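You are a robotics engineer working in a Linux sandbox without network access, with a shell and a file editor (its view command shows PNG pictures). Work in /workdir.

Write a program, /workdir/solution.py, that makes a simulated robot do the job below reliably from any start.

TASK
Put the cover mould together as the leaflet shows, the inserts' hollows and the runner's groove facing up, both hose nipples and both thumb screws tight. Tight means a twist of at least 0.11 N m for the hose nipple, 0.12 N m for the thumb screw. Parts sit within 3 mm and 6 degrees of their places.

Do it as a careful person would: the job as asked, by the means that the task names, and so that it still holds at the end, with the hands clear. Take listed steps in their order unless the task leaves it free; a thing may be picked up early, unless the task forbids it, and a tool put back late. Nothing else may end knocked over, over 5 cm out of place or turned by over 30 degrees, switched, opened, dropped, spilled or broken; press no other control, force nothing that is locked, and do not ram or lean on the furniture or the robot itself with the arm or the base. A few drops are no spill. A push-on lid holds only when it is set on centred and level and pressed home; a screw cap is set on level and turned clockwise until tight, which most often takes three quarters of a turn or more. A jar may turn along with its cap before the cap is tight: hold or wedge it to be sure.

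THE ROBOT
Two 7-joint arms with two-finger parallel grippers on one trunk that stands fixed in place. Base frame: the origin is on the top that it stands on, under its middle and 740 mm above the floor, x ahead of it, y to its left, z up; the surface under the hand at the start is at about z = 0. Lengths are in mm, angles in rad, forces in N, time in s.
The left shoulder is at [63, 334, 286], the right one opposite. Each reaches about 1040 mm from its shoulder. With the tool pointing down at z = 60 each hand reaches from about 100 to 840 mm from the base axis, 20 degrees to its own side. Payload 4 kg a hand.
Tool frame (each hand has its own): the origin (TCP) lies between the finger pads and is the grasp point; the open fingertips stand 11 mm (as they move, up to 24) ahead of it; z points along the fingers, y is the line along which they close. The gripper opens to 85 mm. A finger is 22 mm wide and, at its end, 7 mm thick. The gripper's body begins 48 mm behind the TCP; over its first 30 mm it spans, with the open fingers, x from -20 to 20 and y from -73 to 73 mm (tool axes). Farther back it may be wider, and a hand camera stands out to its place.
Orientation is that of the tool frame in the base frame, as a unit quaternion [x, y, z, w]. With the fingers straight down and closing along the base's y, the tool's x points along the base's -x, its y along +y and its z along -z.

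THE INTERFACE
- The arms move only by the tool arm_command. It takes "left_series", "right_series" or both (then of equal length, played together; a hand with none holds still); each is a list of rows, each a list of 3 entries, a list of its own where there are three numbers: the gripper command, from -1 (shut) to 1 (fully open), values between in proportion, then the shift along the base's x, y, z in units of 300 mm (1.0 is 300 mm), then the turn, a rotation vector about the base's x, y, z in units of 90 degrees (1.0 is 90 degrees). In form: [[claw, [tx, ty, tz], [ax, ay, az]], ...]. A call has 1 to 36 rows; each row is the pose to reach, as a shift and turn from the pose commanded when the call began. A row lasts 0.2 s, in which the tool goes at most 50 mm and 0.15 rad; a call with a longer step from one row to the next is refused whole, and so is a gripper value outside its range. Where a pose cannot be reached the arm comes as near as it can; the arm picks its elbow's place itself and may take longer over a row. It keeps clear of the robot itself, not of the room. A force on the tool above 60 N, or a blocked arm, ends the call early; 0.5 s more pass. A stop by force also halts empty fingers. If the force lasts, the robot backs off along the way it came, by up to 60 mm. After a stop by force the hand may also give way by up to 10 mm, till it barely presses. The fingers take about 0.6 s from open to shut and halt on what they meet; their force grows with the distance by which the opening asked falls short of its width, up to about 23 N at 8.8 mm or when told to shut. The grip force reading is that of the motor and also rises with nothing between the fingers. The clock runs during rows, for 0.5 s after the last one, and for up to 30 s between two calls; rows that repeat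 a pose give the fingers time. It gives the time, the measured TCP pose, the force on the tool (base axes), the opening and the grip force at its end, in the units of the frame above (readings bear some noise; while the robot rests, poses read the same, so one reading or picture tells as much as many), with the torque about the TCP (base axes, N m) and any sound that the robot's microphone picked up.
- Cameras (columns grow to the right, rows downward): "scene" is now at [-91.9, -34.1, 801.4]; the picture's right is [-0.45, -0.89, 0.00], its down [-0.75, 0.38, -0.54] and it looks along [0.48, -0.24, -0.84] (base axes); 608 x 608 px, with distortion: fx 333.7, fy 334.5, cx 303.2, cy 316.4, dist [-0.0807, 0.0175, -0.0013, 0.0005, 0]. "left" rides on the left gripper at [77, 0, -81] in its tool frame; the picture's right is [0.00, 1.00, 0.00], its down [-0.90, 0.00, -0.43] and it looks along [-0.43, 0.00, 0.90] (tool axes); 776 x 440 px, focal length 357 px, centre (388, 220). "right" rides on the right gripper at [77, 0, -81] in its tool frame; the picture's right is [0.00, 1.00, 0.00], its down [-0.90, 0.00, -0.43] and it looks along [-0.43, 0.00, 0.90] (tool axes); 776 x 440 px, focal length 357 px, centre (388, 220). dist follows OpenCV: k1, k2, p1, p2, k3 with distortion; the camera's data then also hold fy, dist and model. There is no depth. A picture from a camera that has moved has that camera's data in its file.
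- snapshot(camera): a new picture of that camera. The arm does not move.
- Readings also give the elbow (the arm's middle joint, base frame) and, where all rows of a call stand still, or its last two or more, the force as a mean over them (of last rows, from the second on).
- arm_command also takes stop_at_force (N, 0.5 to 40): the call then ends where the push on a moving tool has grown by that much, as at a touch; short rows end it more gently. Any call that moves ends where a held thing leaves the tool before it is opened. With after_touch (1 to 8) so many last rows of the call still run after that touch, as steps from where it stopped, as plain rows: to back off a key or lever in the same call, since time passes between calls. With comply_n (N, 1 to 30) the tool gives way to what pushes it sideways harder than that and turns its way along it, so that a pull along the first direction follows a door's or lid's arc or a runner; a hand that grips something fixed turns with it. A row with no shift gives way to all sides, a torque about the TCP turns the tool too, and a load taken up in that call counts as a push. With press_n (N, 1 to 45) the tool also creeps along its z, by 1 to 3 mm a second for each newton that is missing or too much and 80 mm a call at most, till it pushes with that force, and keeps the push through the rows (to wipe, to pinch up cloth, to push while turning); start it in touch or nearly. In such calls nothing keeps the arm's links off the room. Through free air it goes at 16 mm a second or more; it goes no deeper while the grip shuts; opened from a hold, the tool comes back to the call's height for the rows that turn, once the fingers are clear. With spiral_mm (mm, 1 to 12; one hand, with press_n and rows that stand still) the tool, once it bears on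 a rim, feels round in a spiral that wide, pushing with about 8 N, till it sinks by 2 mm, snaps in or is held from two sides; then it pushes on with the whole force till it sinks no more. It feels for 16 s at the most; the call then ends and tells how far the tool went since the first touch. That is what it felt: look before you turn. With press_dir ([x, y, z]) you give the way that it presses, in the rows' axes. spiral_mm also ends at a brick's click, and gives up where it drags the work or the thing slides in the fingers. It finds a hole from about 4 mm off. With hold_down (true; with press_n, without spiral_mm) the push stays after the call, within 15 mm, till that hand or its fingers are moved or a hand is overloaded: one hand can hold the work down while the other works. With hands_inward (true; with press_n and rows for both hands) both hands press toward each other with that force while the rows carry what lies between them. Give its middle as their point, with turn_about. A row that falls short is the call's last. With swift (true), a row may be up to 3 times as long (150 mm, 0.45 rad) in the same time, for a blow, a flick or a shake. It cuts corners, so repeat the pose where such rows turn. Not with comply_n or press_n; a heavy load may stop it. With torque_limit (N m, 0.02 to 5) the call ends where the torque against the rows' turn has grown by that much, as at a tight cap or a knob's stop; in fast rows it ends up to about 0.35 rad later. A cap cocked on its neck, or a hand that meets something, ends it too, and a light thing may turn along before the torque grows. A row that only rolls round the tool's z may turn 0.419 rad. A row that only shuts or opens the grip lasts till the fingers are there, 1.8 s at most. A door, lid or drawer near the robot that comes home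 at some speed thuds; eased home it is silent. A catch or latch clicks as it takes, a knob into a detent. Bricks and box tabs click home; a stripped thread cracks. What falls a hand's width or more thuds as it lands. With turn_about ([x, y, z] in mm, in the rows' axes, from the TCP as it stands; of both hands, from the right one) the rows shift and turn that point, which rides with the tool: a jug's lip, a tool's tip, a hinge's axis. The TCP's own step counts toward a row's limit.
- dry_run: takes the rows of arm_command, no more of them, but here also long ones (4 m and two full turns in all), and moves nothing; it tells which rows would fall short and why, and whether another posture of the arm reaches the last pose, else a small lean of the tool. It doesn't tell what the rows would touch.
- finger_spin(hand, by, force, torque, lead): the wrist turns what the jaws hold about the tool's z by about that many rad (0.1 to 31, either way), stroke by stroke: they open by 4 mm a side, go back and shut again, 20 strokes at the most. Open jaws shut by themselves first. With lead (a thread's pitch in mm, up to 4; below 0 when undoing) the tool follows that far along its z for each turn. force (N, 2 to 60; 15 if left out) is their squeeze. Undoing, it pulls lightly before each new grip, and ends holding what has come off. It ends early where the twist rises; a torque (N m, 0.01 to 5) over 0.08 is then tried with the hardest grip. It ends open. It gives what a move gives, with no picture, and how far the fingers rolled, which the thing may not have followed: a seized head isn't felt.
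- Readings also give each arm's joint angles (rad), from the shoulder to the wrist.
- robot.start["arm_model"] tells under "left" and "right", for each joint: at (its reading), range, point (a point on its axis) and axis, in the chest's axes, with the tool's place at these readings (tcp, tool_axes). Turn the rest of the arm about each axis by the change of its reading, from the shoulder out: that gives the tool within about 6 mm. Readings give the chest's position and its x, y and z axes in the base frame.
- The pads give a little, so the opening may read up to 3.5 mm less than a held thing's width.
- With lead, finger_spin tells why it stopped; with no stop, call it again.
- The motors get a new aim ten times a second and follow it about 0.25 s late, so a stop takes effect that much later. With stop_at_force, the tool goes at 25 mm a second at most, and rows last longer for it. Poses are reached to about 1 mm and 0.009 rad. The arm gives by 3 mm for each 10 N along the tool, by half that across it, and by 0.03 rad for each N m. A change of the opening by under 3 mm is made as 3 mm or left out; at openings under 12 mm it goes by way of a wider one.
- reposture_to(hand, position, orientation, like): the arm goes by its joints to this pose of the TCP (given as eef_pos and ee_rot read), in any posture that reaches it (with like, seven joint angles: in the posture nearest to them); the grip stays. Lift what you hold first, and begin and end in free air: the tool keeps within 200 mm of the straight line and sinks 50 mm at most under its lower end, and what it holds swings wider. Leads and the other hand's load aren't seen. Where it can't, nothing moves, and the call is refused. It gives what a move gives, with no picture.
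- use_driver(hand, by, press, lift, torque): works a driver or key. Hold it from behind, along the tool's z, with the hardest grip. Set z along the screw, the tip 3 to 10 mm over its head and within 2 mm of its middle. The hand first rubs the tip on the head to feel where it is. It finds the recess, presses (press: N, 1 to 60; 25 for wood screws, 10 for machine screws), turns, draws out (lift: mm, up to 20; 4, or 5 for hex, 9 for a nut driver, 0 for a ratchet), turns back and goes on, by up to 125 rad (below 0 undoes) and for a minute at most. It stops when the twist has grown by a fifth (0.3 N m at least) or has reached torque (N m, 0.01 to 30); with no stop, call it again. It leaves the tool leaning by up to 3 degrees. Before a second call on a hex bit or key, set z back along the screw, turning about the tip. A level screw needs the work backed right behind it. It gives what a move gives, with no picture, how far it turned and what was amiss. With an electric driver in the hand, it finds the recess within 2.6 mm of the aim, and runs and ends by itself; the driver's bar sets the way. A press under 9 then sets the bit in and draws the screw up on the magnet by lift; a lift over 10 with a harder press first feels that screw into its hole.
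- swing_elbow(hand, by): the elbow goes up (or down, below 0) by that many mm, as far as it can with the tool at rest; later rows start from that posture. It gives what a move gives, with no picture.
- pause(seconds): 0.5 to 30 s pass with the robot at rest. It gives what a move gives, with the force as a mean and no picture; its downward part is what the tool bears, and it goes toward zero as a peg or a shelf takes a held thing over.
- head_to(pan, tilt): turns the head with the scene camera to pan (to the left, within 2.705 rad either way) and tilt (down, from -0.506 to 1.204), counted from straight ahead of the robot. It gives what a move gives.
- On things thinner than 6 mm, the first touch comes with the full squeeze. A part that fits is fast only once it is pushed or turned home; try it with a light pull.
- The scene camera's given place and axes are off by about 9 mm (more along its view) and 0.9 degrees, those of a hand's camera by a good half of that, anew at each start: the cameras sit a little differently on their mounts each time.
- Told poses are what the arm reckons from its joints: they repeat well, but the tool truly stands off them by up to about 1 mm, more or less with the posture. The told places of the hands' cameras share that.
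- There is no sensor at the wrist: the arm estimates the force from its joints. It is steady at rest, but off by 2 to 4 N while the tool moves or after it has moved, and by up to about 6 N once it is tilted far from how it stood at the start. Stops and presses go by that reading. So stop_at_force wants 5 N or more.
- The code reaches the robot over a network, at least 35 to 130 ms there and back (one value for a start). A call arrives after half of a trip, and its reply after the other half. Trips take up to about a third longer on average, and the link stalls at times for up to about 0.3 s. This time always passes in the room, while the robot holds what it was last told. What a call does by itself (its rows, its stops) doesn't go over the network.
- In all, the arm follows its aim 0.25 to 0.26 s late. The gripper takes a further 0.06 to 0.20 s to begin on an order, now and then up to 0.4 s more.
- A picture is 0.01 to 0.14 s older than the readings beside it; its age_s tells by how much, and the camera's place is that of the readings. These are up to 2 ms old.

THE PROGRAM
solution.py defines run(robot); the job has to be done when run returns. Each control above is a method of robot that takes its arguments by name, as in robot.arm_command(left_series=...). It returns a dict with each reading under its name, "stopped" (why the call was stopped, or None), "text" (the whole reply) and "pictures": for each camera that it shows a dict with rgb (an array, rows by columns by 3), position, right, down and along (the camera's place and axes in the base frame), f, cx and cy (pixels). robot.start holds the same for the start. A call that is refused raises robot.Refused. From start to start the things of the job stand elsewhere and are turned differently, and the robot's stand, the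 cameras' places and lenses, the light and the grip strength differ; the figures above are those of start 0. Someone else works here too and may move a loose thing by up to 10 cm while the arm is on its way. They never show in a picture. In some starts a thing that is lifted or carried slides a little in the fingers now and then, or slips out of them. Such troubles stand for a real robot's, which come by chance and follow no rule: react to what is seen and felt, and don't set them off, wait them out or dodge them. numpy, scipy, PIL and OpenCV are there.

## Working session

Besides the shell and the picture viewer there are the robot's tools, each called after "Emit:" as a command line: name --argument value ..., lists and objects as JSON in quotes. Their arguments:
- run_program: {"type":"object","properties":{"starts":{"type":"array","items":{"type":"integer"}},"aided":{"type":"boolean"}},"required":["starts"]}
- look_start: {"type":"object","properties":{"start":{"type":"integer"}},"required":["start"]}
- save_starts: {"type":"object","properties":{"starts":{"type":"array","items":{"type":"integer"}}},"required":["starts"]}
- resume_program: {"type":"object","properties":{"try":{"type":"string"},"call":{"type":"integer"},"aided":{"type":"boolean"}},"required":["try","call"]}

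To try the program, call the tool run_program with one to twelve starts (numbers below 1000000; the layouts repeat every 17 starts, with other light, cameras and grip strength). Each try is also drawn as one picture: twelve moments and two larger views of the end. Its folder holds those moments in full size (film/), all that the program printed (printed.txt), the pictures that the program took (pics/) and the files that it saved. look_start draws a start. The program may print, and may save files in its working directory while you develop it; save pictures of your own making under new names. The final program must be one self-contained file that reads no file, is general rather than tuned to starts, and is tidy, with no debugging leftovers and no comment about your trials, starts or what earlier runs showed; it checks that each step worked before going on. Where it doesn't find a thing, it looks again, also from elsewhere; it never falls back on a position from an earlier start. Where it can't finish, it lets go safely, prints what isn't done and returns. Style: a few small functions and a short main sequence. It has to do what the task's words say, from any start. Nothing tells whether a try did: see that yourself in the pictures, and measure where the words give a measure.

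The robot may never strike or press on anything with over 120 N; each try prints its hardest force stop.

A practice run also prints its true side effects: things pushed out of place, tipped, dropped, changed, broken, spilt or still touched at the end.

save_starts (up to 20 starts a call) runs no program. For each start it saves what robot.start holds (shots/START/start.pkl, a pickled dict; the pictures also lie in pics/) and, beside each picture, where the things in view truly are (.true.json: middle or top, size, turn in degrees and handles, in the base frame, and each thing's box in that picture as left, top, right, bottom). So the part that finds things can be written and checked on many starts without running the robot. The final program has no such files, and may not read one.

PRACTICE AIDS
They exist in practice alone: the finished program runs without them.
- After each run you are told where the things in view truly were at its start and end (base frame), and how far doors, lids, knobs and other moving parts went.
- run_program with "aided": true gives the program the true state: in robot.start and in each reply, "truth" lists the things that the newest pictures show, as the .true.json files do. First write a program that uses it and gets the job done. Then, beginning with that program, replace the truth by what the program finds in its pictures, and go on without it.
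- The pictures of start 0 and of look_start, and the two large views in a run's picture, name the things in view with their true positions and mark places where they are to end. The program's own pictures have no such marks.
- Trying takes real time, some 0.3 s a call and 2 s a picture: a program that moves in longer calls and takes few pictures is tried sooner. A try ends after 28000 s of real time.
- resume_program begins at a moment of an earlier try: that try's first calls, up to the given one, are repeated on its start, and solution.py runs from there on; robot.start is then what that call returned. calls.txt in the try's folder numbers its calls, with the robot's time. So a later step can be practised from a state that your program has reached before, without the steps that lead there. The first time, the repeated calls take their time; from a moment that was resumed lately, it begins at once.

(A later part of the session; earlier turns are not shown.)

```bash
cd /workdir/dev && cat src/a_shapes.py src/b_view.py
```

```text
"""Puts the cover mould together: runner bar, inserts, hose nipples, pillars,
top plate, guide bushes, sprue bush, locating ring and thumb screws.

Every part is found in the hand cameras' pictures by fitting its known shape to
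their edges. Lengths are in mm, angles in rad, poses are 4 x 4 matrices.
"""
from contextlib import suppress
from copy import copy
from dataclasses import dataclass
from itertools import product

import cv2
import numpy as np
from numpy.linalg import inv, norm
from scipy.ndimage import gaussian_filter1d
from scipy.optimize import least_squares
from scipy.spatial.transform import Rotation

PI = np.pi
SIDES = (-1, 1)


class Trouble(Exception):
    """A step did not work."""


class Refusal(Trouble):
    """The robot refused a call, and nothing moved."""


# ---------------------------------------------------------------- poses

def pose(xyz=(0, 0, 0), yaw=0.0, pitch=0.0, roll=0.0):
    T = np.eye(4)
    T[:3, :3] = turn((0, 0, yaw)) @ turn((0, pitch, 0)) @ turn((roll, 0, 0))
    T[:3, 3] = xyz
    return T


def turn(vector):
    return cv2.Rodrigues(np.array(vector, float))[0]


def placed(T, points):
    return np.asarray(points, float) @ T[:3, :3].T + T[:3, 3]


def step_between(a, b):
    """Shift and rotation vector, in the base's axes, that take a to b."""
    spin = Rotation.from_matrix(b[:3, :3] @ a[:3, :3].T).as_rotvec()
    return np.concatenate([b[:3, 3] - a[:3, 3], spin])


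def stepped(T, step):
    T = T.copy()
    T[:3, 3] += step[:3]
    if len(step) > 3:
        T[:3, :3] = turn(step[3:]) @ T[:3, :3]
    return T


def raised(T, by):
    return stepped(T, (0, 0, by))


def line(a, b, stride=40.0):
    """Poses from a (left out) to b, close enough to each other to be rows."""
    step = step_between(a, b)
    n = int(max(norm(step[:3]) / stride, norm(step[3:]) / 0.13)) + 1
    return [stepped(a, step * (i + 1) / n) for i in range(n)]


def heading(T):
    return np.arctan2(T[1, 0], T[0, 0])


def apart(a, b):
    """Distance between two poses, seen from above."""
    return norm(a[:2, 3] - b[:2, 3])


# ---------------------------------------------------------------- shapes

def block(a, b, z0, z1, x=0.0, y=0.0):
    """A solid: middle, half sizes, radius of its upright edges."""
    return (x, y, (z0 + z1) / 2, a, b, (z1 - z0) / 2, 0.0)


def drum(r, z0, z1):
    return block(r, r, z0, z1)[:6] + (r,)


def circle(r, z, x=0.0, y=0.0):
    """An edge: rows of a point and its tangent."""
    a = np.linspace(0, 2 * PI, int(12 + 2.5 * r), endpoint=False)
    c, s, o = np.cos(a), np.sin(a), 0 * a
    return np.c_[x + r * c, y + r * s, z + o, -s, c, o]


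def segment(a, b):
    a, b = np.array(a, float), np.array(b, float)
    length = norm(b - a)
    along = np.linspace(1.5, length - 1.5, int(2 + length ** 0.7))[:, None]
    tangent = (b - a) / length
    return np.c_[a + along * tangent, 0 * along + tangent]


def oblong(a, b, z, x=0.0, y=0.0):
    ends = [(x - a, y - b, z), (x + a, y - b, z), (x + a, y + b, z), (x - a, y + b, z)]
    return np.vstack([segment(ends[i - 1], ends[i]) for i in range(4)])


def rims(solid):
    """The edges of a solid."""
    x, y, z, a, b, h, r = solid
    if r:
        return [circle(r, z + h * s) for s in SIDES]
    posts = [segment((x + a * i, y + b * j, z - h), (x + a * i, y + b * j, z + h))
             for i, j in product(SIDES, SIDES)]
    return [oblong(a, b, z + h * s, x, y) for s in SIDES] + posts


class Shape:
    """A kind of thing: its solids, its edges, its colour and the ways in which it can rest."""

    def __init__(self, name, solids, marks=(), colour=None, rests=(), edges=None, hollow=()):
        self.name, self.solids, self.colour, self.hollow = name, solids, colour, hollow
        self.hull = np.vstack([rim for s in solids for rim in rims(s)])
        self.edges = np.vstack([*(edges or [self.hull]), *marks])
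        self.height = self.hull[:, 2].max()
        self.middle = np.array([0, 0, self.height / 2])
        self.radius = norm(self.hull[:, :3] - self.middle, axis=1).max()
        self.rests = [self.resting(pose(pitch=a, roll=b)) for a, b in [(0, 0), *rests]]
        self.round = all(s[6] for s in solids) and np.allclose(
            (self.edges[:, :2] * self.edges[:, 3:5]).sum(1), 0)

    def resting(self, T):
        """The pose in which it lies on the mat over the origin, turned like T."""
        T = stepped(T, -placed(T, self.middle))
        return raised(T, -placed(T, self.hull[:, :3])[:, 2].min())

    def balls(self):
        """Balls (x, y, z, radius) along its edges."""
        picks = np.unique(self.hull[:, :3] // 11, axis=0, return_index=True)[1]
        return np.c_[self.hull[picks, :3], np.full(len(picks), 7.0)]


@dataclass(eq=False)
class Thing:
    shape: Shape
    T: np.ndarray
    score: float = 0.0  # the share of its edges that the pictures show
    sight: float = 0.0  # how many edge points they should show

    @property
    def evidence(self):
        return (self.score - 0.2) * self.sight

    @property
    def middle(self):
        return placed(self.T, self.shape.middle)

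    @property
    def upright(self):
        return self.T[2, 2] > 0.97

    def outline(self, eye):
        """Points and tangents of its edges, its drums' flanks and its hollow's walls that face eye."""
        edges = [self.shape.edges]
        ex, ey, _ = eye = placed(inv(self.T), eye)
        for wall in self.shape.hollow:
            x, y, _, tx, ty, _ = wall.T
            edges.append(wall[tx * (ey - y) - ty * (ex - x) > 0.15 * norm(eye)])
        for (_, _, z, _, _, h, r), s in product(self.shape.solids, SIDES):
            if 0 < r < np.hypot(ex, ey):
                a = np.arctan2(ey, ex) + s * np.arccos(r / np.hypot(ex, ey))
                x, y = r * np.cos(a), r * np.sin(a)
                edges.append(segment((x, y, z - h), (x, y, z + h)))
        edges = np.vstack(edges)
        return placed(self.T, edges[:, :3]), edges[:, 3:] @ self.T[:3, :3].T


class Solids:
    """The solids of some things, for asking about distances and lines of sight."""

    def __init__(self, things):
        rows = [(inv(t.T), s) for t in things for s in t.shape.solids]
        frames, self.sizes = (np.array(part) for part in zip(*rows))
        self.axes = frames[:, :3, :3]
        self.origins = frames[:, :3, 3] - self.sizes[:, :3]

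    def local(self, points):
        return self.axes @ points.reshape(-1, 3).T + self.origins[:, :, None]

    def gap(self, points):
        x, y, z = (np.abs(self.local(points)) - self.sizes[:, 3:6, None]).swapaxes(0, 1)
        radius = self.sizes[:, 6:]
        flat = corner_gap(x + radius, y + radius) - radius
        return corner_gap(flat, z).min(0).reshape(points.shape[:-1])

    def hide(self, points, eye):
        start = self.local(eye)
        ray = self.local(points) - start + 1e-9
        half = self.sizes[:, 3:6, None] - 0.15
        middle, spread = -start / ray, half / np.abs(ray)
        enter, leave = (middle - spread).max(1), (middle + spread).min(1)
        a, b = (ray[:, :2] ** 2).sum(1), (ray[:, :2] * start[:, :2]).sum(1)
        radius = np.where(self.sizes[:, 6:] > 0, half[:, 0], 1e5)
        root = np.sqrt(np.maximum(b * b - a * ((start[:, :2] ** 2).sum(1) - radius ** 2), 0))
        enter, leave = np.maximum(enter, (-b - root) / a), np.minimum(leave, (root - b) / a)
        return (np.minimum(leave, 1) > np.maximum(enter, 0)).any(0)


def corner_gap(a, b):
    return np.where(np.minimum(a, b) > 0, np.sqrt(a * a + b * b), np.maximum(a, b))


CORNERS = [(46 * i, 78 * j) for i, j in product(SIDES, SIDES)]
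POCKETS = [(19 * i, 47 * j) for i, j in product(SIDES, SIDES)]
PORTS = [(0, 121 * j) for j in SIDES]
TAPS = [(0, 21 * j) for j in SIDES]
SOCKETS = list(product((-25.5, 25.5), (-75, -25, 25, 75), [4]))
ON_SIDE, ON_END, INVERTED = (PI / 2, 0), (0, PI / 2), (PI, 0)

BASE = Shape(
    "mould base", [block(62.5, 95, 0, 30), block(62.5, 135, 0, 12), block(16, 135, 0, 30)],
    edges=[oblong(62.5, 95, 30), oblong(28.5, 7.5, 30)]
    + [oblong(10.5, 36.5, 30, *p) for p in POCKETS] + [circle(7.35, 30, *p) for p in CORNERS]
    + [circle(5, 30, *p) for p in PORTS] + [oblong(16, 20, 30, 0, 115 * j) for j in SIDES])
RUNNER = Shape(
    "runner bar", [block(28, 7, 0, 30)],
    [segment((19 * s, -7, 30), (19 * s, 7, 30)) for s in SIDES],
    "warm", [ON_SIDE, ON_END, INVERTED], hollow=[oblong(21, 2, 30)])
INSERT = Shape(
    "cavity insert", [block(10, 36, 0, 30)], [], "grey", [ON_SIDE, ON_END, INVERTED],
    hollow=[segment((6.7 * s, -24 * s, 30), (6.7 * s, 24 * s, 30)) for s in SIDES]
    + [end[s * end[:, 1] > 24] for s in SIDES for end in [circle(6.7, 30, 0, 24 * s)]])
NIPPLE = Shape(
    "hose nipple", [drum(4.1, 0, 40), drum(11.1, 7.5, 18.3), drum(5.25, 22, 37)], [],
    "warm", [ON_SIDE, (1.88, 0)],
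    [circle(*c) for c in [(4.2, 0), (11.15, 7.5), (10.3, 18.9), (4.45, 18.8), (4.1, 40)]])
PILLAR = Shape(
    "guide pillar", [drum(7, 2.2, 57.8), drum(5, 0, 60)], [], "grey", [ON_SIDE])
PLATE = Shape(
    "top plate", [block(62.5, 95, 0, 8), block(22, 36, 8, 20)], colour="grey",
    edges=[oblong(62.5, 95, 8), oblong(22, 36, 20), circle(6.3, 20)]
    + [circle(11.3, 8, *p) for p in CORNERS] + [circle(2.75, 20, *p) for p in TAPS])
BUSH = Shape(
    "guide bush", [drum(10.9, 0, 8.3), drum(13.8, 8.3, 18)], [circle(7.6, z) for z in (0, 18)],
    "warm", [ON_SIDE, (1.15, 0), INVERTED])
SPRUE = Shape(
    "sprue bush", [drum(6, 0, 20), drum(12, 20, 28.3), drum(10.6, 28.3, 30)], [circle(6, 30)],
    "grey", [ON_SIDE, (1.28, 0), INVERTED])
RING = Shape(
    "locating ring", [drum(28.7, 0, 10)],
    [circle(12.5, 10)] + [circle(2.75, 10, *p) for p in TAPS], "red")
SCREW = Shape(
    "thumb screw", [drum(2.4, 0, 20), drum(5, 14.5, 20), drum(9.1, 17.7, 28.9), drum(8.1, 22, 30)], [],
    "grey", [ON_SIDE, INVERTED])
RACK = Shape("rack", [block(46, 98, 0, 20)], colour="warm", edges=[oblong(46, 98, 20)])
STAND = Shape("stand", [drum(18, 0, 20)], [circle(6.3, 20)], "warm")
LEAFLET = Shape("leaflet", [block(155, 210, -100, 0, x=155)])
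LEAFLET_SLOPE = 1.05
NEIGHBOURS = Shape("other jobs' things, left of the base",
                   [block(300, 1000, 0, 70, 240, 1580), block(200, 1000, 0, 300, 400, 1540)])
WALL = Shape("wall", [block(500, 3000, -100, 2000, x=500)])
TABLE = Shape("table", [block(3000, 3000, -500, 0)])
MAST = Shape("mast", [drum(52, 0, 400), block(60, 40, 400, 900, x=-100)])
ARM_FOOT = Shape("arm's foot", [drum(55, 0, 200), drum(70, 200, 340)])


def fingertip(opening):
    """How far the fingertips stand ahead of the TCP."""
    return np.sqrt(57.1 ** 2 - (opening / 2 - 5) ** 2) - 32.8


# ---------------------------------------------------------------- pictures

MOUNT = pose((77, 0, -81.3), pitch=-0.4456) @ pose(yaw=PI / 2)
MOUNT_PLAY = np.array([4, 4, 6, 0.008, 0.008, 0.008])
FINGER = Shape("finger", [block(12.5, 5, -40, 1, y=4), block(16, 17, -75, -22, y=18)])
X, Y, Z, ROLL, PITCH, YAW = range(6)


class Camera:
    """What has been learnt about a hand camera: how it sits on its mount, and its colour cast."""

    def __init__(self):
        self.fix, self.greys = np.eye(4), []

    def balanced(self, rgb):
        """The picture with the walls, the leaflet and the steel parts made grey."""
        sample = rgb[:280:4, ::4].reshape(-1, 3) + 1.0
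        ratios = sample / sample[:, 1:2]
        self.greys.append(ratios[(np.abs(np.log(ratios)).max(1) < 0.4) & (sample.max(1) < 250)])
        return (rgb / np.median(np.vstack(self.greys[:4]), axis=0)).astype(np.float32)


class View:
    """One picture of a hand camera."""

    def __init__(self, picture, tcp, opening, camera):
        self.camera, self.f = camera, picture["f"]
        self.centre = np.array([picture["cx"], picture["cy"]])
        self.tool = pose(tcp)
        axes = np.transpose([picture[k] for k in ("right", "down", "along")])
        self.tool[:3, :3] = axes @ MOUNT[:3, :3].T
        self.fingers = [
            Thing(FINGER, self.tool @ pose(yaw=a) @ pose((0, opening / 2, fingertip(opening))))
            for a in (0, PI)]
        self.rgb = camera.balanced(picture["rgb"])
        self.size = np.array(self.rgb.shape[1::-1])
        self.rim = np.pad(self.covered(self.fingers, 11)[2:-2, 2:-2], 2, constant_values=True)
        smooth = cv2.GaussianBlur(self.rgb, (0, 0), 0.8)
        gx, gy = (cv2.Sobel(smooth, -1, i, 1 - i, scale=1 / 8) for i in (1, 0))
        energy = (gx * gx + gy * gy).sum(2)
        self.grain = max(np.sqrt(np.median(energy)), 0.8)
        doubled = np.dstack([(gx * gx - gy * gy).sum(2), 2 * (gx * gy).sum(2)])
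        self.slant = doubled / (energy + (4 * self.grain) ** 2)[..., None]
        r, g, b = cv2.split(smooth + 4)
        burnt = picture["rgb"].min(2) > 200
        self.blind = cv2.erode((picture["rgb"].min(2) > 225).astype(np.uint8), np.ones((5, 5)))
        mat = (g > 1.28 * r) & (b > 0.62 * g) & (b < 1.25 * g) & ~burnt
        red, warm = (r > 1.9 * g), (r > 1.2 * b) & (g > 1.1 * b)
        self.colours = {"mat": mat, "red": red, "warm": warm & ~red, "blue": b > 1.3 * g,
                        "grey": ~(mat | red | warm) | burnt, "dark": g < 0.8 * np.median(g)}

    @property
    def T(self):
        return self.tool @ MOUNT @ self.camera.fix

    @property
    def eye(self):
        return self.T[:3, 3]

    def project(self, points):
        local = (points - self.eye) @ self.T[:3, :3]
        return self.centre + self.f * local[..., :2] / np.maximum(local[..., 2:], 1)

    def ground(self, pixels, z):
        """Where the pixels' rays meet the level z."""
        rays = np.c_[np.atleast_2d(pixels - self.centre) / self.f, np.ones(np.size(pixels) // 2)]
        rays = rays @ self.T[:3, :3].T
        return self.eye + rays * (z - self.eye[2]) / np.minimum(rays[:, 2:], -0.01)

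    def shows(self, points, things):
        framed = (np.abs(self.project(points) - self.size / 2) < self.size / 2 - 4).all(1)
        return framed & ~Solids(things + self.fingers).hide(points, self.eye)

    def edges_of(self, thing, others):
        """Visible edge points of a thing, with their pixels and their normals in the picture."""
        points, tangents = thing.outline(self.eye)
        seen = self.shows(points, others + [thing])
        seen &= sampled(self.blind, self.project(points)[None])[0] == 0
        points, pixels = points[seen], self.project(points[seen])
        along = self.project(points + 0.1 * tangents[seen]) - pixels
        return points, pixels, along[:, ::-1] * (1, -1) / (norm(along, axis=1)[:, None] + 1e-9)

    def without(self, things):
        """The same view, blind to the edges of some things."""
        view = copy(self)
        view.blind = self.blind.copy()
        for thing in things:
            _, pixels, normals = self.edges_of(thing, things)
            dashes = pixels[:, None] + normals[:, None, ::-1] * [(4, -4), (-4, 4)]
            cv2.polylines(view.blind, dashes.round().astype(np.int32), False, 1, 3)
        view.slant = self.slant * (view.blind == 0)[..., None]
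        return view

    def offsets(self, pixels, normals, reach):
        """How far along each normal the picture has an edge; nan where it has none."""
        s = np.arange(-reach - 1.5, reach + 1.6, 0.5)
        across = pixels[:, None] + s[:, None] * normals[:, None]
        sideways = normals[:, None, ::-1] * (0.8, -0.8)
        profile = sum(sampled(self.rgb, across + k * sideways) for k in (-1, 0, 1)) / 3
        slope = 2 * norm(gaussian_filter1d(profile, 1.2, axis=1, order=1, mode="nearest"), axis=2)
        left, mid, right = slope[:, 2:-4], slope[:, 3:-3], slope[:, 4:-2]
        peak = (mid >= left) & (mid > right) & (mid > 3.5 * self.grain)
        place = s[3:-3] + 0.25 * (left - right) / np.minimum(left + right - 2 * mid, -1e-6)
        best = (peak * np.sqrt(mid) / (1 + (s[3:-3] / reach) ** 2)).argmax(1)[:, None]
        return np.take_along_axis(np.where(peak, place, np.nan), best, 1)[:, 0]

    def leverage(self, points, normals):
        """Pixels along the normals for each mm that the points shift."""
        local = (points - self.eye) @ self.T[:3, :3]
        depthwise = -(normals * local[:, :2]).sum(1) / local[:, 2]
        return (np.c_[normals, depthwise] * self.f / local[:, 2:]) @ self.T[:3, :3].T

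    def covered(self, things, grow):
        """The pixels on which some things show."""
        mask = np.zeros(self.size[::-1], np.uint8)
        for thing in things:
            for solid in thing.shape.solids:
                pixels = self.project(placed(thing.T, np.vstack(rims(solid))[:, :3]))
                cv2.fillConvexPoly(mask, cv2.convexHull(pixels.clip(-9e3, 9e3).astype(np.int32)), 1)
        return cv2.dilate(mask, np.ones((grow, grow))) > 0


def sampled(image, pixels):
    return cv2.remap(image, pixels.astype(np.float32), None, cv2.INTER_LINEAR)


def robust_step(jacobian, offsets, scale, free):
    step, stiffness = np.zeros(6), [(0.5 if k < 3 else 300) if k in free else 1e14 for k in range(6)]
    for _ in range(4):
        weights = 1 / (1 + ((offsets - jacobian @ step) / scale) ** 2) ** 2
        weighted = jacobian.T * weights
        step = np.linalg.solve(weighted @ jacobian + np.diag(stiffness), weighted @ offsets)
    return step


def variety(rows):
    """A count of edge points in which those that all run one way are worth nothing."""
    ways = rows[:, :2] / (norm(rows[:, :2], axis=1)[:, None] + 1e-9)
    return 2 * np.sqrt(abs(np.linalg.det(ways.T @ ways)))


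def fit(thing, views, others, free=(X, Y, YAW), reaches=(4, 3, 2, 1.5), frame=pose()):
    """The thing moved onto the edges in the views, along and about some axes of a frame."""
    thing, axes = Thing(thing.shape, thing.T), frame[:3, :3]
    for reach in reaches:
        rows, pivot = [], stepped(frame, thing.middle - frame[:3, 3])
        for view in views:
            points, pixels, normals = view.edges_of(thing, others)
            if len(points) > 12:
                pull = view.leverage(points, normals)
                rows.append(np.c_[pull @ axes, np.cross(points - thing.middle, pull) @ axes,
                                  view.offsets(pixels, normals, reach)])
        if not rows:
            return Thing(thing.shape, thing.T)
        rows = np.vstack(rows)
        met = rows[~np.isnan(rows[:, 6])]
        step = robust_step(met[:, :6], met[:, 6], reach / 2, free)
        thing.T = pivot @ stepped(pose(), step) @ inv(pivot) @ thing.T
        near = np.abs(met[:, 6] - met[:, :6] @ step) < 0.45 + 0.2 * norm(met[:, :3], axis=1)
        thing.sight = variety(rows) + 2
        thing.score = variety(met[near]) / thing.sight
    return thing


def slid(thing, views, others, span):
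    """The thing shifted by up to span to where the views' edges run most like its own."""
    grid = np.linspace(-span, span, int(span / 1.5) * 2 + 1)
    shifts = np.array(list(product(grid, grid, [0])))
    total, count = np.zeros(len(shifts)), 20
    for view in views:
        _, pixels, normals = (a[::2] for a in view.edges_of(thing, others))
        if len(pixels):
            moves = view.project(thing.middle + shifts) - view.project(thing.middle)
            nx, ny = normals.T
            found = sampled(view.slant, pixels + moves[:, None]).reshape(len(shifts), -1)
            total += found @ np.c_[nx * nx - ny * ny, 2 * nx * ny].ravel()
            count += len(pixels)
    return Thing(thing.shape, stepped(thing.T, shifts[total.argmax()]), total.max() / count)
```

```bash
cd /workdir/dev && cat src/c_arm.py src/d_find.py
```

```text
# ---------------------------------------------------------------- arms

def hand_balls(opening):
    """The gripper and its camera as balls (x, y, z, radius) in the tool frame."""
    tip, half = fingertip(opening), opening / 2
    balls = [(0, 0, -70, 24), (82, 0, -92, 32), (50, 25, -155, 30), (50, -25, -155, 30)]
    balls += [(0, 0, z, 44) for z in (-115, -150, -190, -230)]
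    for s in SIDES:
        balls += [(x, s * (half + 3.5), tip - 3.5, 3.5) for x in (-8, 0, 8)]
        balls += [(x, s * (half + 5), tip - z, 5.5) for x in (-6, 6) for z in (12, 22, 32)]
        balls += [(0, s * (half + 15), tip - 50, 18), (0, s * (half / 2 + 34), -58, 21)]
    return np.array(balls)


def placed_balls(T, balls):
    return np.c_[placed(T, balls[:, :3]), balls[:, 3]]


def ball_gaps(balls, others):
    """The gap from each ball to the nearest of some others."""
    return (norm(balls[..., None, :3] - others[:, :3], axis=-1) - others[:, 3]).min(-1) - balls[..., 3]


class Links:
    """One arm's kinematics, from the model that the robot gives."""

    def __init__(self, model, chest):
        self.rest, self.limits = np.array(model["at"]), np.array(model["range"])
        self.points = np.array(model["point"]) + chest
        self.axes = np.array(model["axis"]) / norm(model["axis"], axis=1)[:, None]
        self.tool = pose(np.add(model["tcp"], chest))
        self.tool[:3, :3] = Rotation.from_matrix(np.transpose(model["tool_axes"])).as_matrix()
        T, points, axes = self.forward(np.zeros(7))
        self.shoulder = np.r_[points[0, :2], points[1, 2]]
        self.lengths = np.diff([*points[1::2, 2], T[2, 3]])
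        self.signs, self.stretched = np.sign(axes.sum(1)), T[:3, :3]

    def forward(self, q):
        T, points, axes = np.eye(4), [], []
        for point, axis, angle in zip(self.points, self.axes, q - self.rest):
            points.append(T[:3, :3] @ point + T[:3, 3])
            axes.append(T[:3, :3] @ axis)
            T[:3, :3] = T[:3, :3] @ turn(axis * angle)
            T[:3, 3] = points[-1] - T[:3, :3] @ point
        return T @ self.tool, np.array(points), np.array(axes)

    def posture(self, T, swivel):
        """Joint angles for a pose with the third joint as near swivel as the first one lets it; or None."""
        upper, fore, hand = self.lengths
        x, y, z = T[:3, 3] - hand * T[:3, 2] - self.shoulder
        bend = (x * x + y * y + z * z - upper ** 2 - fore ** 2) / (2 * upper * fore)
        out = fore * np.sqrt(max(1 - bend ** 2, 0))
        side = out * np.sin(swivel) / np.hypot(x, y)
        if abs(bend) > 0.96 or abs(side) > 0.95:
            return None
        first = np.clip(np.arctan2(y, x) - np.arcsin(side), *(self.limits[0] + (0.31, -0.31)))
        side = np.sin(np.arctan2(y, x) - first)
        if abs(side) * np.hypot(x, y) > 0.8 * out:
            return None
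        swivel = np.arcsin(side * np.hypot(x, y) / out)
        q = [first, np.arctan2(np.hypot(x, y) * np.sqrt(1 - side ** 2), z)
             - np.arctan2(out * np.cos(swivel), upper + fore * bend), swivel, np.arccos(bend)]
        R = (pose(yaw=q[0], pitch=q[1]) @ pose(yaw=q[2], pitch=q[3]))[:3, :3].T
        R = R @ T[:3, :3] @ self.stretched.T
        q.append(np.arctan(R[1, 2] / R[0, 2]))
        R = turn((0, 0, -q[4])) @ R
        q += [np.arctan2(R[0, 2], R[2, 2]), np.arctan2(R[1, 0], R[1, 1])]
        q = np.array(q) * self.signs
        return None if self.excess(q, 1.5).any() else q

    def excess(self, q, spare=1.0):
        """How far each joint stands in the margin at the ends of its range."""
        margin = spare * np.array([0.2, 0.1, 1.0, 0.03, 0.2, 0.08, 0.2])
        return np.abs(q - q.clip(self.limits[:, 0] + margin, self.limits[:, 1] - margin))

    def follow(self, q, poses):
        """The joint angles with which the arm follows rows, or None if it can't."""
        path, allowed = [], 1.5 * self.excess(q)
        for goal in poses:
            for _ in range(3):
                T, points, axes = self.forward(q)
                jacobian = np.r_[np.cross(axes, T[:3, 3] - points).T, axes.T]
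                error = step_between(T, goal)
                change = jacobian.T @ np.linalg.solve(jacobian @ jacobian.T, error)
                q = q + change
                if norm(change) < 0.02:
                    break
            if norm(change) > 0.02 or (self.excess(q) > allowed).any():
                return None
            path.append(q)
        return path

    def balls(self, q, hand):
        """The whole arm as balls, with those of its hand."""
        T, points, _ = self.forward(q)
        shoulder, elbow, wrist = points[1::2]
        share = np.array([[0.4], [0.6], [0.8], [1.0]])
        middles = np.r_[shoulder + share * (elbow - shoulder), elbow + share * (wrist - elbow)]
        return np.r_[np.c_[middles, (52, 54, 62, 73, 52, 48, 50, 54)], placed_balls(T, hand)]

    def is_cramped(self, q, hand):
        """Whether a joint is near the end of its range, or the hand near the upper arm."""
        upper, _, hand = np.split(self.balls(q, hand), (3, 8))
        return self.excess(q).any() or ball_gaps(hand, upper).min() < 20


AMPLE, SCANT = 0.15, 0.06  # margins round the balls, as shares of their radii


class Room:
    """What one arm has to keep clear of."""

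    def __init__(self, things, other_arm, margin=AMPLE):
        self.solids, self.other, self.margin = Solids(things), other_arm, margin

    def spare(self, balls):
        """The clearance of each ball beyond a margin that grows with its size."""
        gaps = np.minimum(self.solids.gap(balls[..., :3]) - balls[..., 3], ball_gaps(balls, self.other) - 20)
        return gaps - self.margin * balls[..., 3]

    def lets_pass(self, balls, arrive=True):
        """Whether moving balls keep clear and arrive so; those that start too near may not get nearer."""
        balls = np.array(balls)
        thirds = np.linspace(balls[:-1], balls[1:], 3, endpoint=False, axis=1)
        spare = self.spare(np.concatenate([*thirds, balls[-1:]]))
        receding = (spare > np.maximum.accumulate(spare).clip(None, 0) - 3).all()
        return receding and (not arrive or spare[-1].min() > -3)


SWIVELS = (0, -0.4, 0.4, -0.8, 0.8)
LIFTS = (0, 20, 45, 70, 110, 170, 240, 320)
DRAWN_IN, LEEWAY = (0, -0.5, 0, -0.2, 0, 0.4, 0), (0.4, 0.5, 0.3, 0.4, 0.3, 0.4, 0.5)


def sweep(a, b, stride=0.06):
    """The postures between two, with all joints turning evenly."""
    return list(np.linspace(a, b, int(np.abs(b - a).max() / stride) + 2))


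class Arm:
    def __init__(self, robot, name):
        self.robot, self.name = robot, name
        self.links = Links(robot.start["arm_model"][name], robot.start["chest position"])
        self.opening, self.held = 85.0, None
        self.camera = Camera()
        self.read(robot.start)
        self.aim = self.T

    def read(self, reply):
        self.T = pose(reply[self.name + "_eef_pos"])
        self.T[:3, :3] = Rotation.from_quat(reply[self.name + "_ee_rot"]).as_matrix()
        self.q = np.array(reply[self.name + "_joint angles"])
        self.width = reply[self.name + "_gripper_width"]
        self.force = np.array(reply[self.name + "_wrist_force"])
        self.torque = np.array(reply[self.name + "_torque"])

    def call(self, control, goal, **arguments):
        """Runs a control that should end at goal, and keeps track of the commanded pose."""
        try:
            reply = getattr(self.robot, control)(**arguments)
        except self.robot.Refused as refusal:
            raise Refusal(f"{control} was refused: {refusal}")
        self.read(reply)
        miss = step_between(goal, self.T)
        arrived = norm(miss[:3]) < 1.5 and norm(miss[3:]) < 0.015
        pushed = norm(self.force) > 9 and len(arguments) == 1
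        self.aim = self.T if reply["stopped"] or not (arrived or pushed) else stepped(goal, arrived * miss / 4)
        return reply

    def series(self, poses):
        steps = [step_between(self.aim, T) for T in poses]
        claw = self.opening / 42.5 - 1
        rows = [[claw, (s[:3] / 300).tolist(), (s[3:] * 2 / PI).tolist()] for s in steps]
        return {self.name + "_series": rows}

    def rows(self, poses, **options):
        return self.call("arm_command", poses[-1], **self.series(poses), **options)

    def grip(self, opening):
        self.opening = min(opening, 85.0)
        self.rows([self.aim])

    def rise(self, by):
        stop = self.rows(line(self.aim, raised(self.aim, by), 20))["stopped"]
        if stop:
            raise Trouble(stop)

    def lower(self, goal):
        """Goes gently down round a part, stopping at a touch."""
        self.rows(line(self.aim, goal, 10) + [goal], stop_at_force=8)
        if norm(step_between(goal, self.T)[:3]) > 2.5:
            raise Trouble(f"the {self.name} hand met something on its way down")

    def press(self, force, depth, **options):
        """Lets the tool sink, by up to about depth, till it pushes with a force."""
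        rows = [self.aim] * int(np.clip(6 + depth / 1.5, 6, 36))
        return self.rows(rows, press_n=force, press_dir=[0, 0, -1], **options)

    def view(self):
        picture = self.robot.snapshot(camera=self.name)["pictures"][self.name]
        return View(picture, self.T[:3, 3], self.width, self.camera)

    def glide(self, poses, **options):
        """Moves through free air."""
        for i in range(0, len(poses), 36):
            self.check(self.rows(poses[i:i + 36], **options), poses[:i + 36][-1])

    def reposture(self, T, q):
        self.check(self.call(
            "reposture_to", T, hand=self.name, position=T[:3, 3].tolist(), like=q.tolist(),
            orientation=Rotation.from_matrix(T[:3, :3]).as_quat().tolist()), T)

    def check(self, reply, goal):
        miss = step_between(goal, self.T)
        if reply["stopped"] or norm(miss[:3]) > 7 or norm(miss[3:]) > 0.06:
            print('MISS', miss, self.q)  #D
            raise Trouble(reply["stopped"] or f"the {self.name} hand fell short")

    def hand(self):
        balls = hand_balls(self.width)
        if self.held:
            balls = np.r_[balls, placed_balls(self.held.T, self.held.shape.balls())]
        return balls

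    def balls(self):
        return self.links.balls(self.q, self.hand())

    def reach(self, room, poses, hand):
        """The last posture with which the arm passes all poses, or None."""
        if all(room.spare(placed_balls(T, hand)).min() > 0 for T in poses[::-1]):
            for swivel in SWIVELS:
                postures = [self.links.posture(T, swivel) for T in poses]
                if all(q is not None for q in postures) and all(
                        room.spare(self.links.balls(q, hand[:0])).min() > 0 for q in postures):
                    return postures[-1]
        return None

    def travel(self, room, goal, below=0.0):
        """Goes to goal in a posture that also reaches some way below; False if there is no clear way."""
        for berth in (12, 25, 45):
            legs = Pilot(self.links, self.hand(), room, berth).legs(self.aim, self.q, goal, below)
            with suppress(Refusal):
                for poses, posture in legs:
                    if posture is None:
                        self.glide(poses)
                    else:
                        self.reposture(poses[0], posture)
                return bool(legs)
            print('REFUSED', berth, self.q, goal[:3, 3], '#', SPY.n)  #D
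        return False


class Pilot:
    """Finds clear ways for one arm. A leg is rows with None, or one pose with a posture."""

    def __init__(self, links, hand, room, berth):
        self.links, self.hand, self.room = links, hand, room
        self.berth = berth  # the extra room that the hand is given in moves by the joints

    def clear(self, path, more=0.0, arrive=True):
        hand = self.hand + (0, 0, 0, more)
        return bool(path) and self.room.lets_pass([self.links.balls(q, hand) for q in path], arrive)

    def lands(self, q, fall, below):
        path = self.links.follow(q, fall)
        beyond = path and self.links.follow(path[-1], fall[-1:] + line(fall[-1], raised(fall[-1], -below)))
        return self.clear(path) and self.clear(beyond, -60)

    def legs(self, start, q, goal, below):
        """A low way up, across and down with the elbow up, else one round what is in between."""
        links, blocked = self.links, []
        for lift, swivel in sorted(product(LIFTS, SWIVELS), key=lambda way: way[0] + 250 * abs(way[1])):
            level = min(start[2, 3], goal[2, 3]) + lift
            top, over = (raised(T, max(level - T[2, 3], 0)) for T in (start, goal))
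            rise, fall = [start] + line(start, top), [over] + line(over, goal) + [goal]
            posture = links.posture(over, swivel)
            risen = posture is not None and links.follow(q, rise)
            if risen and self.lands(posture, fall, below):
                joints, across = sweep(risen[-1], posture), [top] + line(top, over)
                path = np.abs(posture - risen[-1]).max() < 0.4 and links.follow(risen[-1], across)
                if path and self.clear(risen + path) and self.lands(path[-1], fall, below):
                    return [(rise + across + fall, None)]
                if self.clear(risen + joints) and self.clear(joints, self.berth):
                    return [(rise, None), *self.by_joints([risen[-1], posture]), (fall, None)]
                if self.clear(risen, arrive=False) and self.clear([posture] * 2):
                    blocked.append((rise, risen[-1], posture, fall))
        for rise, first, last, fall in blocked[::len(blocked) // 3 + 1]:
            postures = self.roundabout(first, last)
            if postures:
                return [(rise, None), *self.by_joints(postures), (fall, None)]
        return []

    def by_joints(self, postures):
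        stops = [q for a, b in zip(postures, postures[1:])
                 for q in np.linspace(a, b, int(np.abs(b - a)[:6].max()) + 2)[1:]]
        return [([self.links.forward(q)[0]], q) for q in stops]

    def roundabout(self, first, last):
        """Postures from first to last, found by growing a tree of clear sweeps from each."""
        chance, trees = np.random.default_rng(0), [[[first]], [[last]]]
        for k in range(400):
            wish = first + chance.random(7) * (last - first) + chance.normal(DRAWN_IN, LEEWAY)
            mine = self.grow(trees[k % 2], wish)
            theirs = self.grow(trees[1 - k % 2], mine[-1])
            if np.allclose(mine[-1], theirs[-1]):
                return self.shortened((mine + theirs[::-1])[::1 - 2 * (k % 2)])
        return []

    def grow(self, tree, wish):
        """Extends a tree's nearest branch toward a posture, as far as the way is clear."""
        branch = min(tree, key=lambda postures: norm(postures[-1] - wish))
        for q in sweep(branch[-1], wish, 0.35)[1:]:
            if self.links.is_cramped(q, self.hand) or not self.clear(sweep(branch[-1], q), self.berth):
                break
            branch = branch + [q]
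            tree.append(branch)
        return branch

    def shortened(self, postures):
        for k in range(len(postures) - 1, 0, -1):
            if k == 1 or self.clear(sweep(postures[0], postures[k]), self.berth):
                return postures[:1] + self.shortened(postures[k:])
        return postures


# ---------------------------------------------------------------- finding

class Patch:
    """A patch of one picture."""

    def __init__(self, view, mask):
        self.view, self.pixels = view, np.argwhere(mask)[:, ::-1]
        self.border = (cv2.dilate(mask.astype(np.uint8), np.ones((7, 7))) > mask).nonzero()
        self.spot = view.ground(self.pixels.mean(0), 20)[0]
        self.distance = norm(self.spot - view.eye)
        self.area = len(self.pixels) * ((self.spot - view.eye) @ view.T[:3, 2] / view.f) ** 2

    def frame(self, z):
        """Middle and direction of the patch, if what it shows is at the height z."""
        points = self.view.ground(self.pixels, z)[:, :2].astype(np.float32)
        middle, _, angle = cv2.minAreaRect(points)
        return pose((*middle, 0), np.radians(angle))

    def share(self, mask):
        return mask[self.pixels[:, 1], self.pixels[:, 0]].mean()

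    def is_cut(self):
        return self.share(self.view.rim) > 0


def patches(view, mask, thinnest=3):
    mask = cv2.morphologyEx(mask.astype(np.uint8), cv2.MORPH_OPEN, np.ones((thinnest, thinnest)))
    count, labels, stats, _ = cv2.connectedComponentsWithStats(mask)
    return [Patch(view, labels == k) for k in range(1, count) if 60 < stats[k, 4] < 90000]


def find_base(view):
    """The mould base, from its two blue blocks; None if the view doesn't show it."""
    blocks = [p.frame(30) for p in patches(view, view.colours["blue"]) if 500 < p.area < 3500]
    found = []
    for a, b in product(blocks, blocks):
        x, y = (b - a)[:2, 3]
        if y > 0 and abs(apart(a, b) - 230) < 25:
            guess = Thing(BASE, pose((a + b)[:3, 3] / 2, np.arctan2(-x, y)))
            found.append(fit(slid(guess, [view], [], 12), [view], []))
    return max((base for base in found if base.score > 0.4), key=lambda t: t.score, default=None)


def find_bounds(views, base, free):
    """The left, right and back wall round the mat and some free balls, and what stands by the base."""
    xs, ys = np.arange(-100, 1100, 4.0), np.arange(-1200, 1200, 4.0)
    cells = np.dstack([*np.meshgrid(xs, ys), np.zeros((len(ys), len(xs)))])
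    mat = np.zeros(cells.shape[:2], np.uint8)
    for view in views:
        seen = sampled(view.colours["mat"].astype(np.uint8), view.project(cells))
        seen[norm(cells - view.eye, axis=2) > 1.8 * view.eye[2]] = 0
        mat |= cv2.morphologyEx(seen, cv2.MORPH_OPEN, np.ones((5, 5)))
    across, ahead = ys[mat.sum(1) > 20], xs[mat.sum(0) > 20]
    x, y, _, radius = (free * (1, 1, 1, 0.8)).T
    bounds = [Thing(WALL, pose((0, max(*across, *(y + radius), 600), 0), PI / 2)),
              Thing(WALL, pose((0, min(*across, *(y - radius), -420) - 3, 0), -PI / 2)),
              Thing(WALL, pose((max(*ahead, *(x + radius), 600), 0, 0)))]
    if base:
        inside, around = (cv2.boxFilter(mat, cv2.CV_32F, size, normalize=False)
                          for size in ((25, 103), (35, 115)))
        behind = (xs > base.T[0, 3] + 150) & (np.abs(ys - base.T[1, 3]) < 150)[:, None]
        gap = np.where(behind, around - 4 * inside, -1e9)
        row, column = np.unravel_index(gap.argmax(), gap.shape)
        bounds.append(Thing(LEAFLET, pose((xs[column] - 58, ys[row], 0), pitch=-LEAFLET_SLOPE)))
        bounds.append(Thing(NEIGHBOURS, base.T))
    return bounds


def guesses(shape, rest, frame):
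    """A shape resting one way with its middle over a frame, at all turns that look different."""
    steps = 1 if shape.round and abs(rest[2, 2]) > 0.99 else 48
    return [Thing(shape, frame @ pose(yaw=k * PI / 24) @ rest) for k in range(steps)]


def best_fit(things, views, others, span, free=(X, Y, YAW)):
    """The one of some guesses that fits the views best."""
    things = sorted((slid(t, views, others, span) for t in things), key=lambda t: -t.score)
    return max((fit(t, views, others, free) for t in things[:len(free)]), key=lambda t: t.score)


def align(mark, views, others):
    """Fits a camera's mounting and a thing's place so that the camera's views of it agree."""
    camera, sightings = views[0].camera, []
    starts = [Thing(mark.shape, mark.T @ pose((0, 0, z), yaw))
              for z, yaw in product((-11, 0, 11), (-0.02, 0, 0.02))]
    for view in views:
        seen = fit(best_fit(starts, [view], others, 33, (X, Y, Z, YAW)), [view], others, range(6))
        if seen.score > 0.65:
            points, pixels, _ = view.edges_of(seen, others)
            sightings.append((view, placed(inv(seen.T), points), pixels))

    def moved(change):
        camera.fix = stepped(pose(), change[:6] * MOUNT_PLAY)
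        return mark.T @ pose((*change[6:8], 0), change[8] / 100)

    def misses(change):
        T = moved(change)
        errors = [view.project(placed(T, points)) - pixels for view, points, pixels in sightings]
        return np.concatenate([change[:6], change[6:] / 30, *(error.ravel() for error in errors)])

    return fit(Thing(mark.shape, moved(least_squares(misses, np.zeros(9), loss="soft_l1").x)), views, others)


def merit(thing):
    return thing.score * max(thing.evidence, 0) ** 0.5 * (1.3 if thing.upright else 1)


def explain(patch, shape, rest, views, others):
    """How a shape that rests one way best accounts for a patch."""
    top = placed(rest, shape.hull[:, :3])[:, 2].max()
    thing = best_fit(guesses(shape, rest, patch.frame(0.75 * top)), views, others, 15)
    thing.score *= min(1.15 * patch.share(patch.view.covered([thing], 5)), 1)
    thing.score *= Solids(others).gap(placed(thing.T, shape.hull[:, :3])).min() > -4
    return thing


def showing(views, point, others):
    """The three nearest views that show a point."""
    views = [v for v in views if norm(v.eye - point) < 450 and v.shows(point[None], others)[0]]
    return sorted(views, key=lambda view: norm(view.eye - point))[:3]


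def identify(patch, shapes, views, others, upright, least):
    """The thing that a patch shows, as the nearest views see it; or None."""
    views = [patch.view] + [v for v in showing(views, patch.spot, others) if v is not patch.view][:2]
    found = [explain(patch, shape, rest, views, others)
             for shape in shapes for rest in shape.rests[:1 if upright else None]
             if 0.15 < patch.area / shape.radius ** 2 < 4.5
             and patch.share(patch.view.colours[shape.colour]) > 0.3]
    DBG(patch, found)  #D
    return max((t for t in found if t.score > least and t.evidence > 20), key=merit, default=None)


def strays(views, known, fixtures):
    """The patches on the mat that no known thing explains, the best seen first."""
    solids, found = Solids(fixtures), []
    for view in views:
        pixels = np.dstack(np.meshgrid(*(np.arange(1.5, n, 4) for n in view.size)))
        floor = view.ground(pixels.reshape(-1, 2), 1)
        off = solids.hide(floor, view.eye) | (norm(floor - view.eye, axis=1) > 1.7 * view.eye[2])
        off = np.kron(off.reshape(pixels.shape[:2]), np.ones((4, 4), bool))
        unknown = ~(view.colours["mat"] | view.covered(known + view.fingers, 7))
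        found += [patch for thinnest in (3, 7) for patch in patches(view, unknown & ~off, thinnest)
                  if unknown[patch.border].mean() < 0.4]
        unlike_walls = unknown & (view.colours["dark"] | ~view.colours["grey"])
        found += [patch for patch in patches(view, unlike_walls, 5) if 0 < patch.share(off) < 0.9
                  and view.shows(patch.spot[None], fixtures)[0] and not patch.is_cut()]
    return sorted(found, key=lambda patch: patch.distance + 300 * patch.is_cut())


def right_way_up(thing, views, others):
    """The thing, or the same turned over if its hollow shows better that way."""
    if not thing.shape.hollow:
        return thing
    over = Thing(thing.shape, thing.T @ pose(2 * thing.shape.middle, roll=PI))
    same, over = (fit(t, views, others, (), [1.5]) for t in (thing, over))
    return over if over.evidence > same.evidence else thing


def attitudes(shape):
    """Turns spread evenly over all the ways in which a shape can lie."""
    count, spins = (300, 1) if shape.round else (150, 16)
    return [pose(yaw=2.4 * k, pitch=np.arccos(1 - k / 150)) @ pose(yaw=spin * PI / 16)
            for k, spin in product(range(count), range(spins))]


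def edge_volumes(view, cells, others, blur):
    """For eight directions in a view, how much each cell in space looks like an unexplained edge."""
    seen = np.array([view.shows(layer.reshape(-1, 3), others) for layer in cells])
    pixels = view.project(cells).reshape(len(cells), -1, 2)
    kernel = np.ones((int(blur * view.f) | 1,) * 2)
    ways = [(view.slant @ (np.cos(a), np.sin(a))).clip(0) ** 3 for a in np.arange(8) * PI / 4]
    return [np.float32((sampled(cv2.dilate(way, kernel), pixels) - 0.25) * seen).reshape(cells.shape[:3])
            for way in ways]


def comb(shape, point, views, others):
    """Searches all turns and all places round a point for a shape, whatever it lies on."""
    views, cell = [view.without(others) for view in views], max(shape.radius / 11, 2.2)
    pad, (nx, ny, nz) = int(shape.radius / cell) + 1, (np.array([220, 220, 90]) / cell).astype(int)
    first = np.array([point[0] - 110, point[1] - 110, 5])
    cells = first + cell * np.stack(np.mgrid[-pad:nx + pad, -pad:ny + pad, -pad:nz + pad], axis=-1)
    volumes = [edge_volumes(view, cells, others, 1.5 * cell / norm(view.eye - point)) for view in views]
    found = []
    for T in attitudes(shape):
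        thing, total = Thing(shape, pose(point) @ T @ pose(-shape.middle)), np.zeros((nx, ny, nz), np.float32)
        for view, volume in zip(views, volumes):
            points, _, normals = (a[::3] for a in view.edges_of(thing, []))
            ways = np.round(np.arctan2(normals[:, 1], normals[:, 0]) * 8 / PI).astype(int) % 8
            for (i, j, k), way in zip(np.round((points - point) / cell).astype(int) + pad, ways):
                total += volume[way][i:i + nx, j:j + ny, k:k + nz]
        place = first + cell * np.array(np.unravel_index(total.argmax(), total.shape))
        found.append(Thing(shape, stepped(thing.T, place - point), total.max()))
    reaches = np.geomspace(2 * cell, 1.5, 8).round(1)
    best = max((fit(thing, views, others, range(6), reaches)
                for thing in sorted(found, key=lambda t: -t.score)[:40]), key=merit)
    plain = fit(best, views, [], (), [1.5])
    print('  comb', shape.name, best.middle, best.T[:3, 2], '%.2f %d %d' % (best.score, best.sight, plain.sight), TRUE(shape, best.T @ pose(shape.middle)))  #D
    return best if best.score > 0.5 and best.evidence > max(40, 0.2 * plain.sight) else None
```

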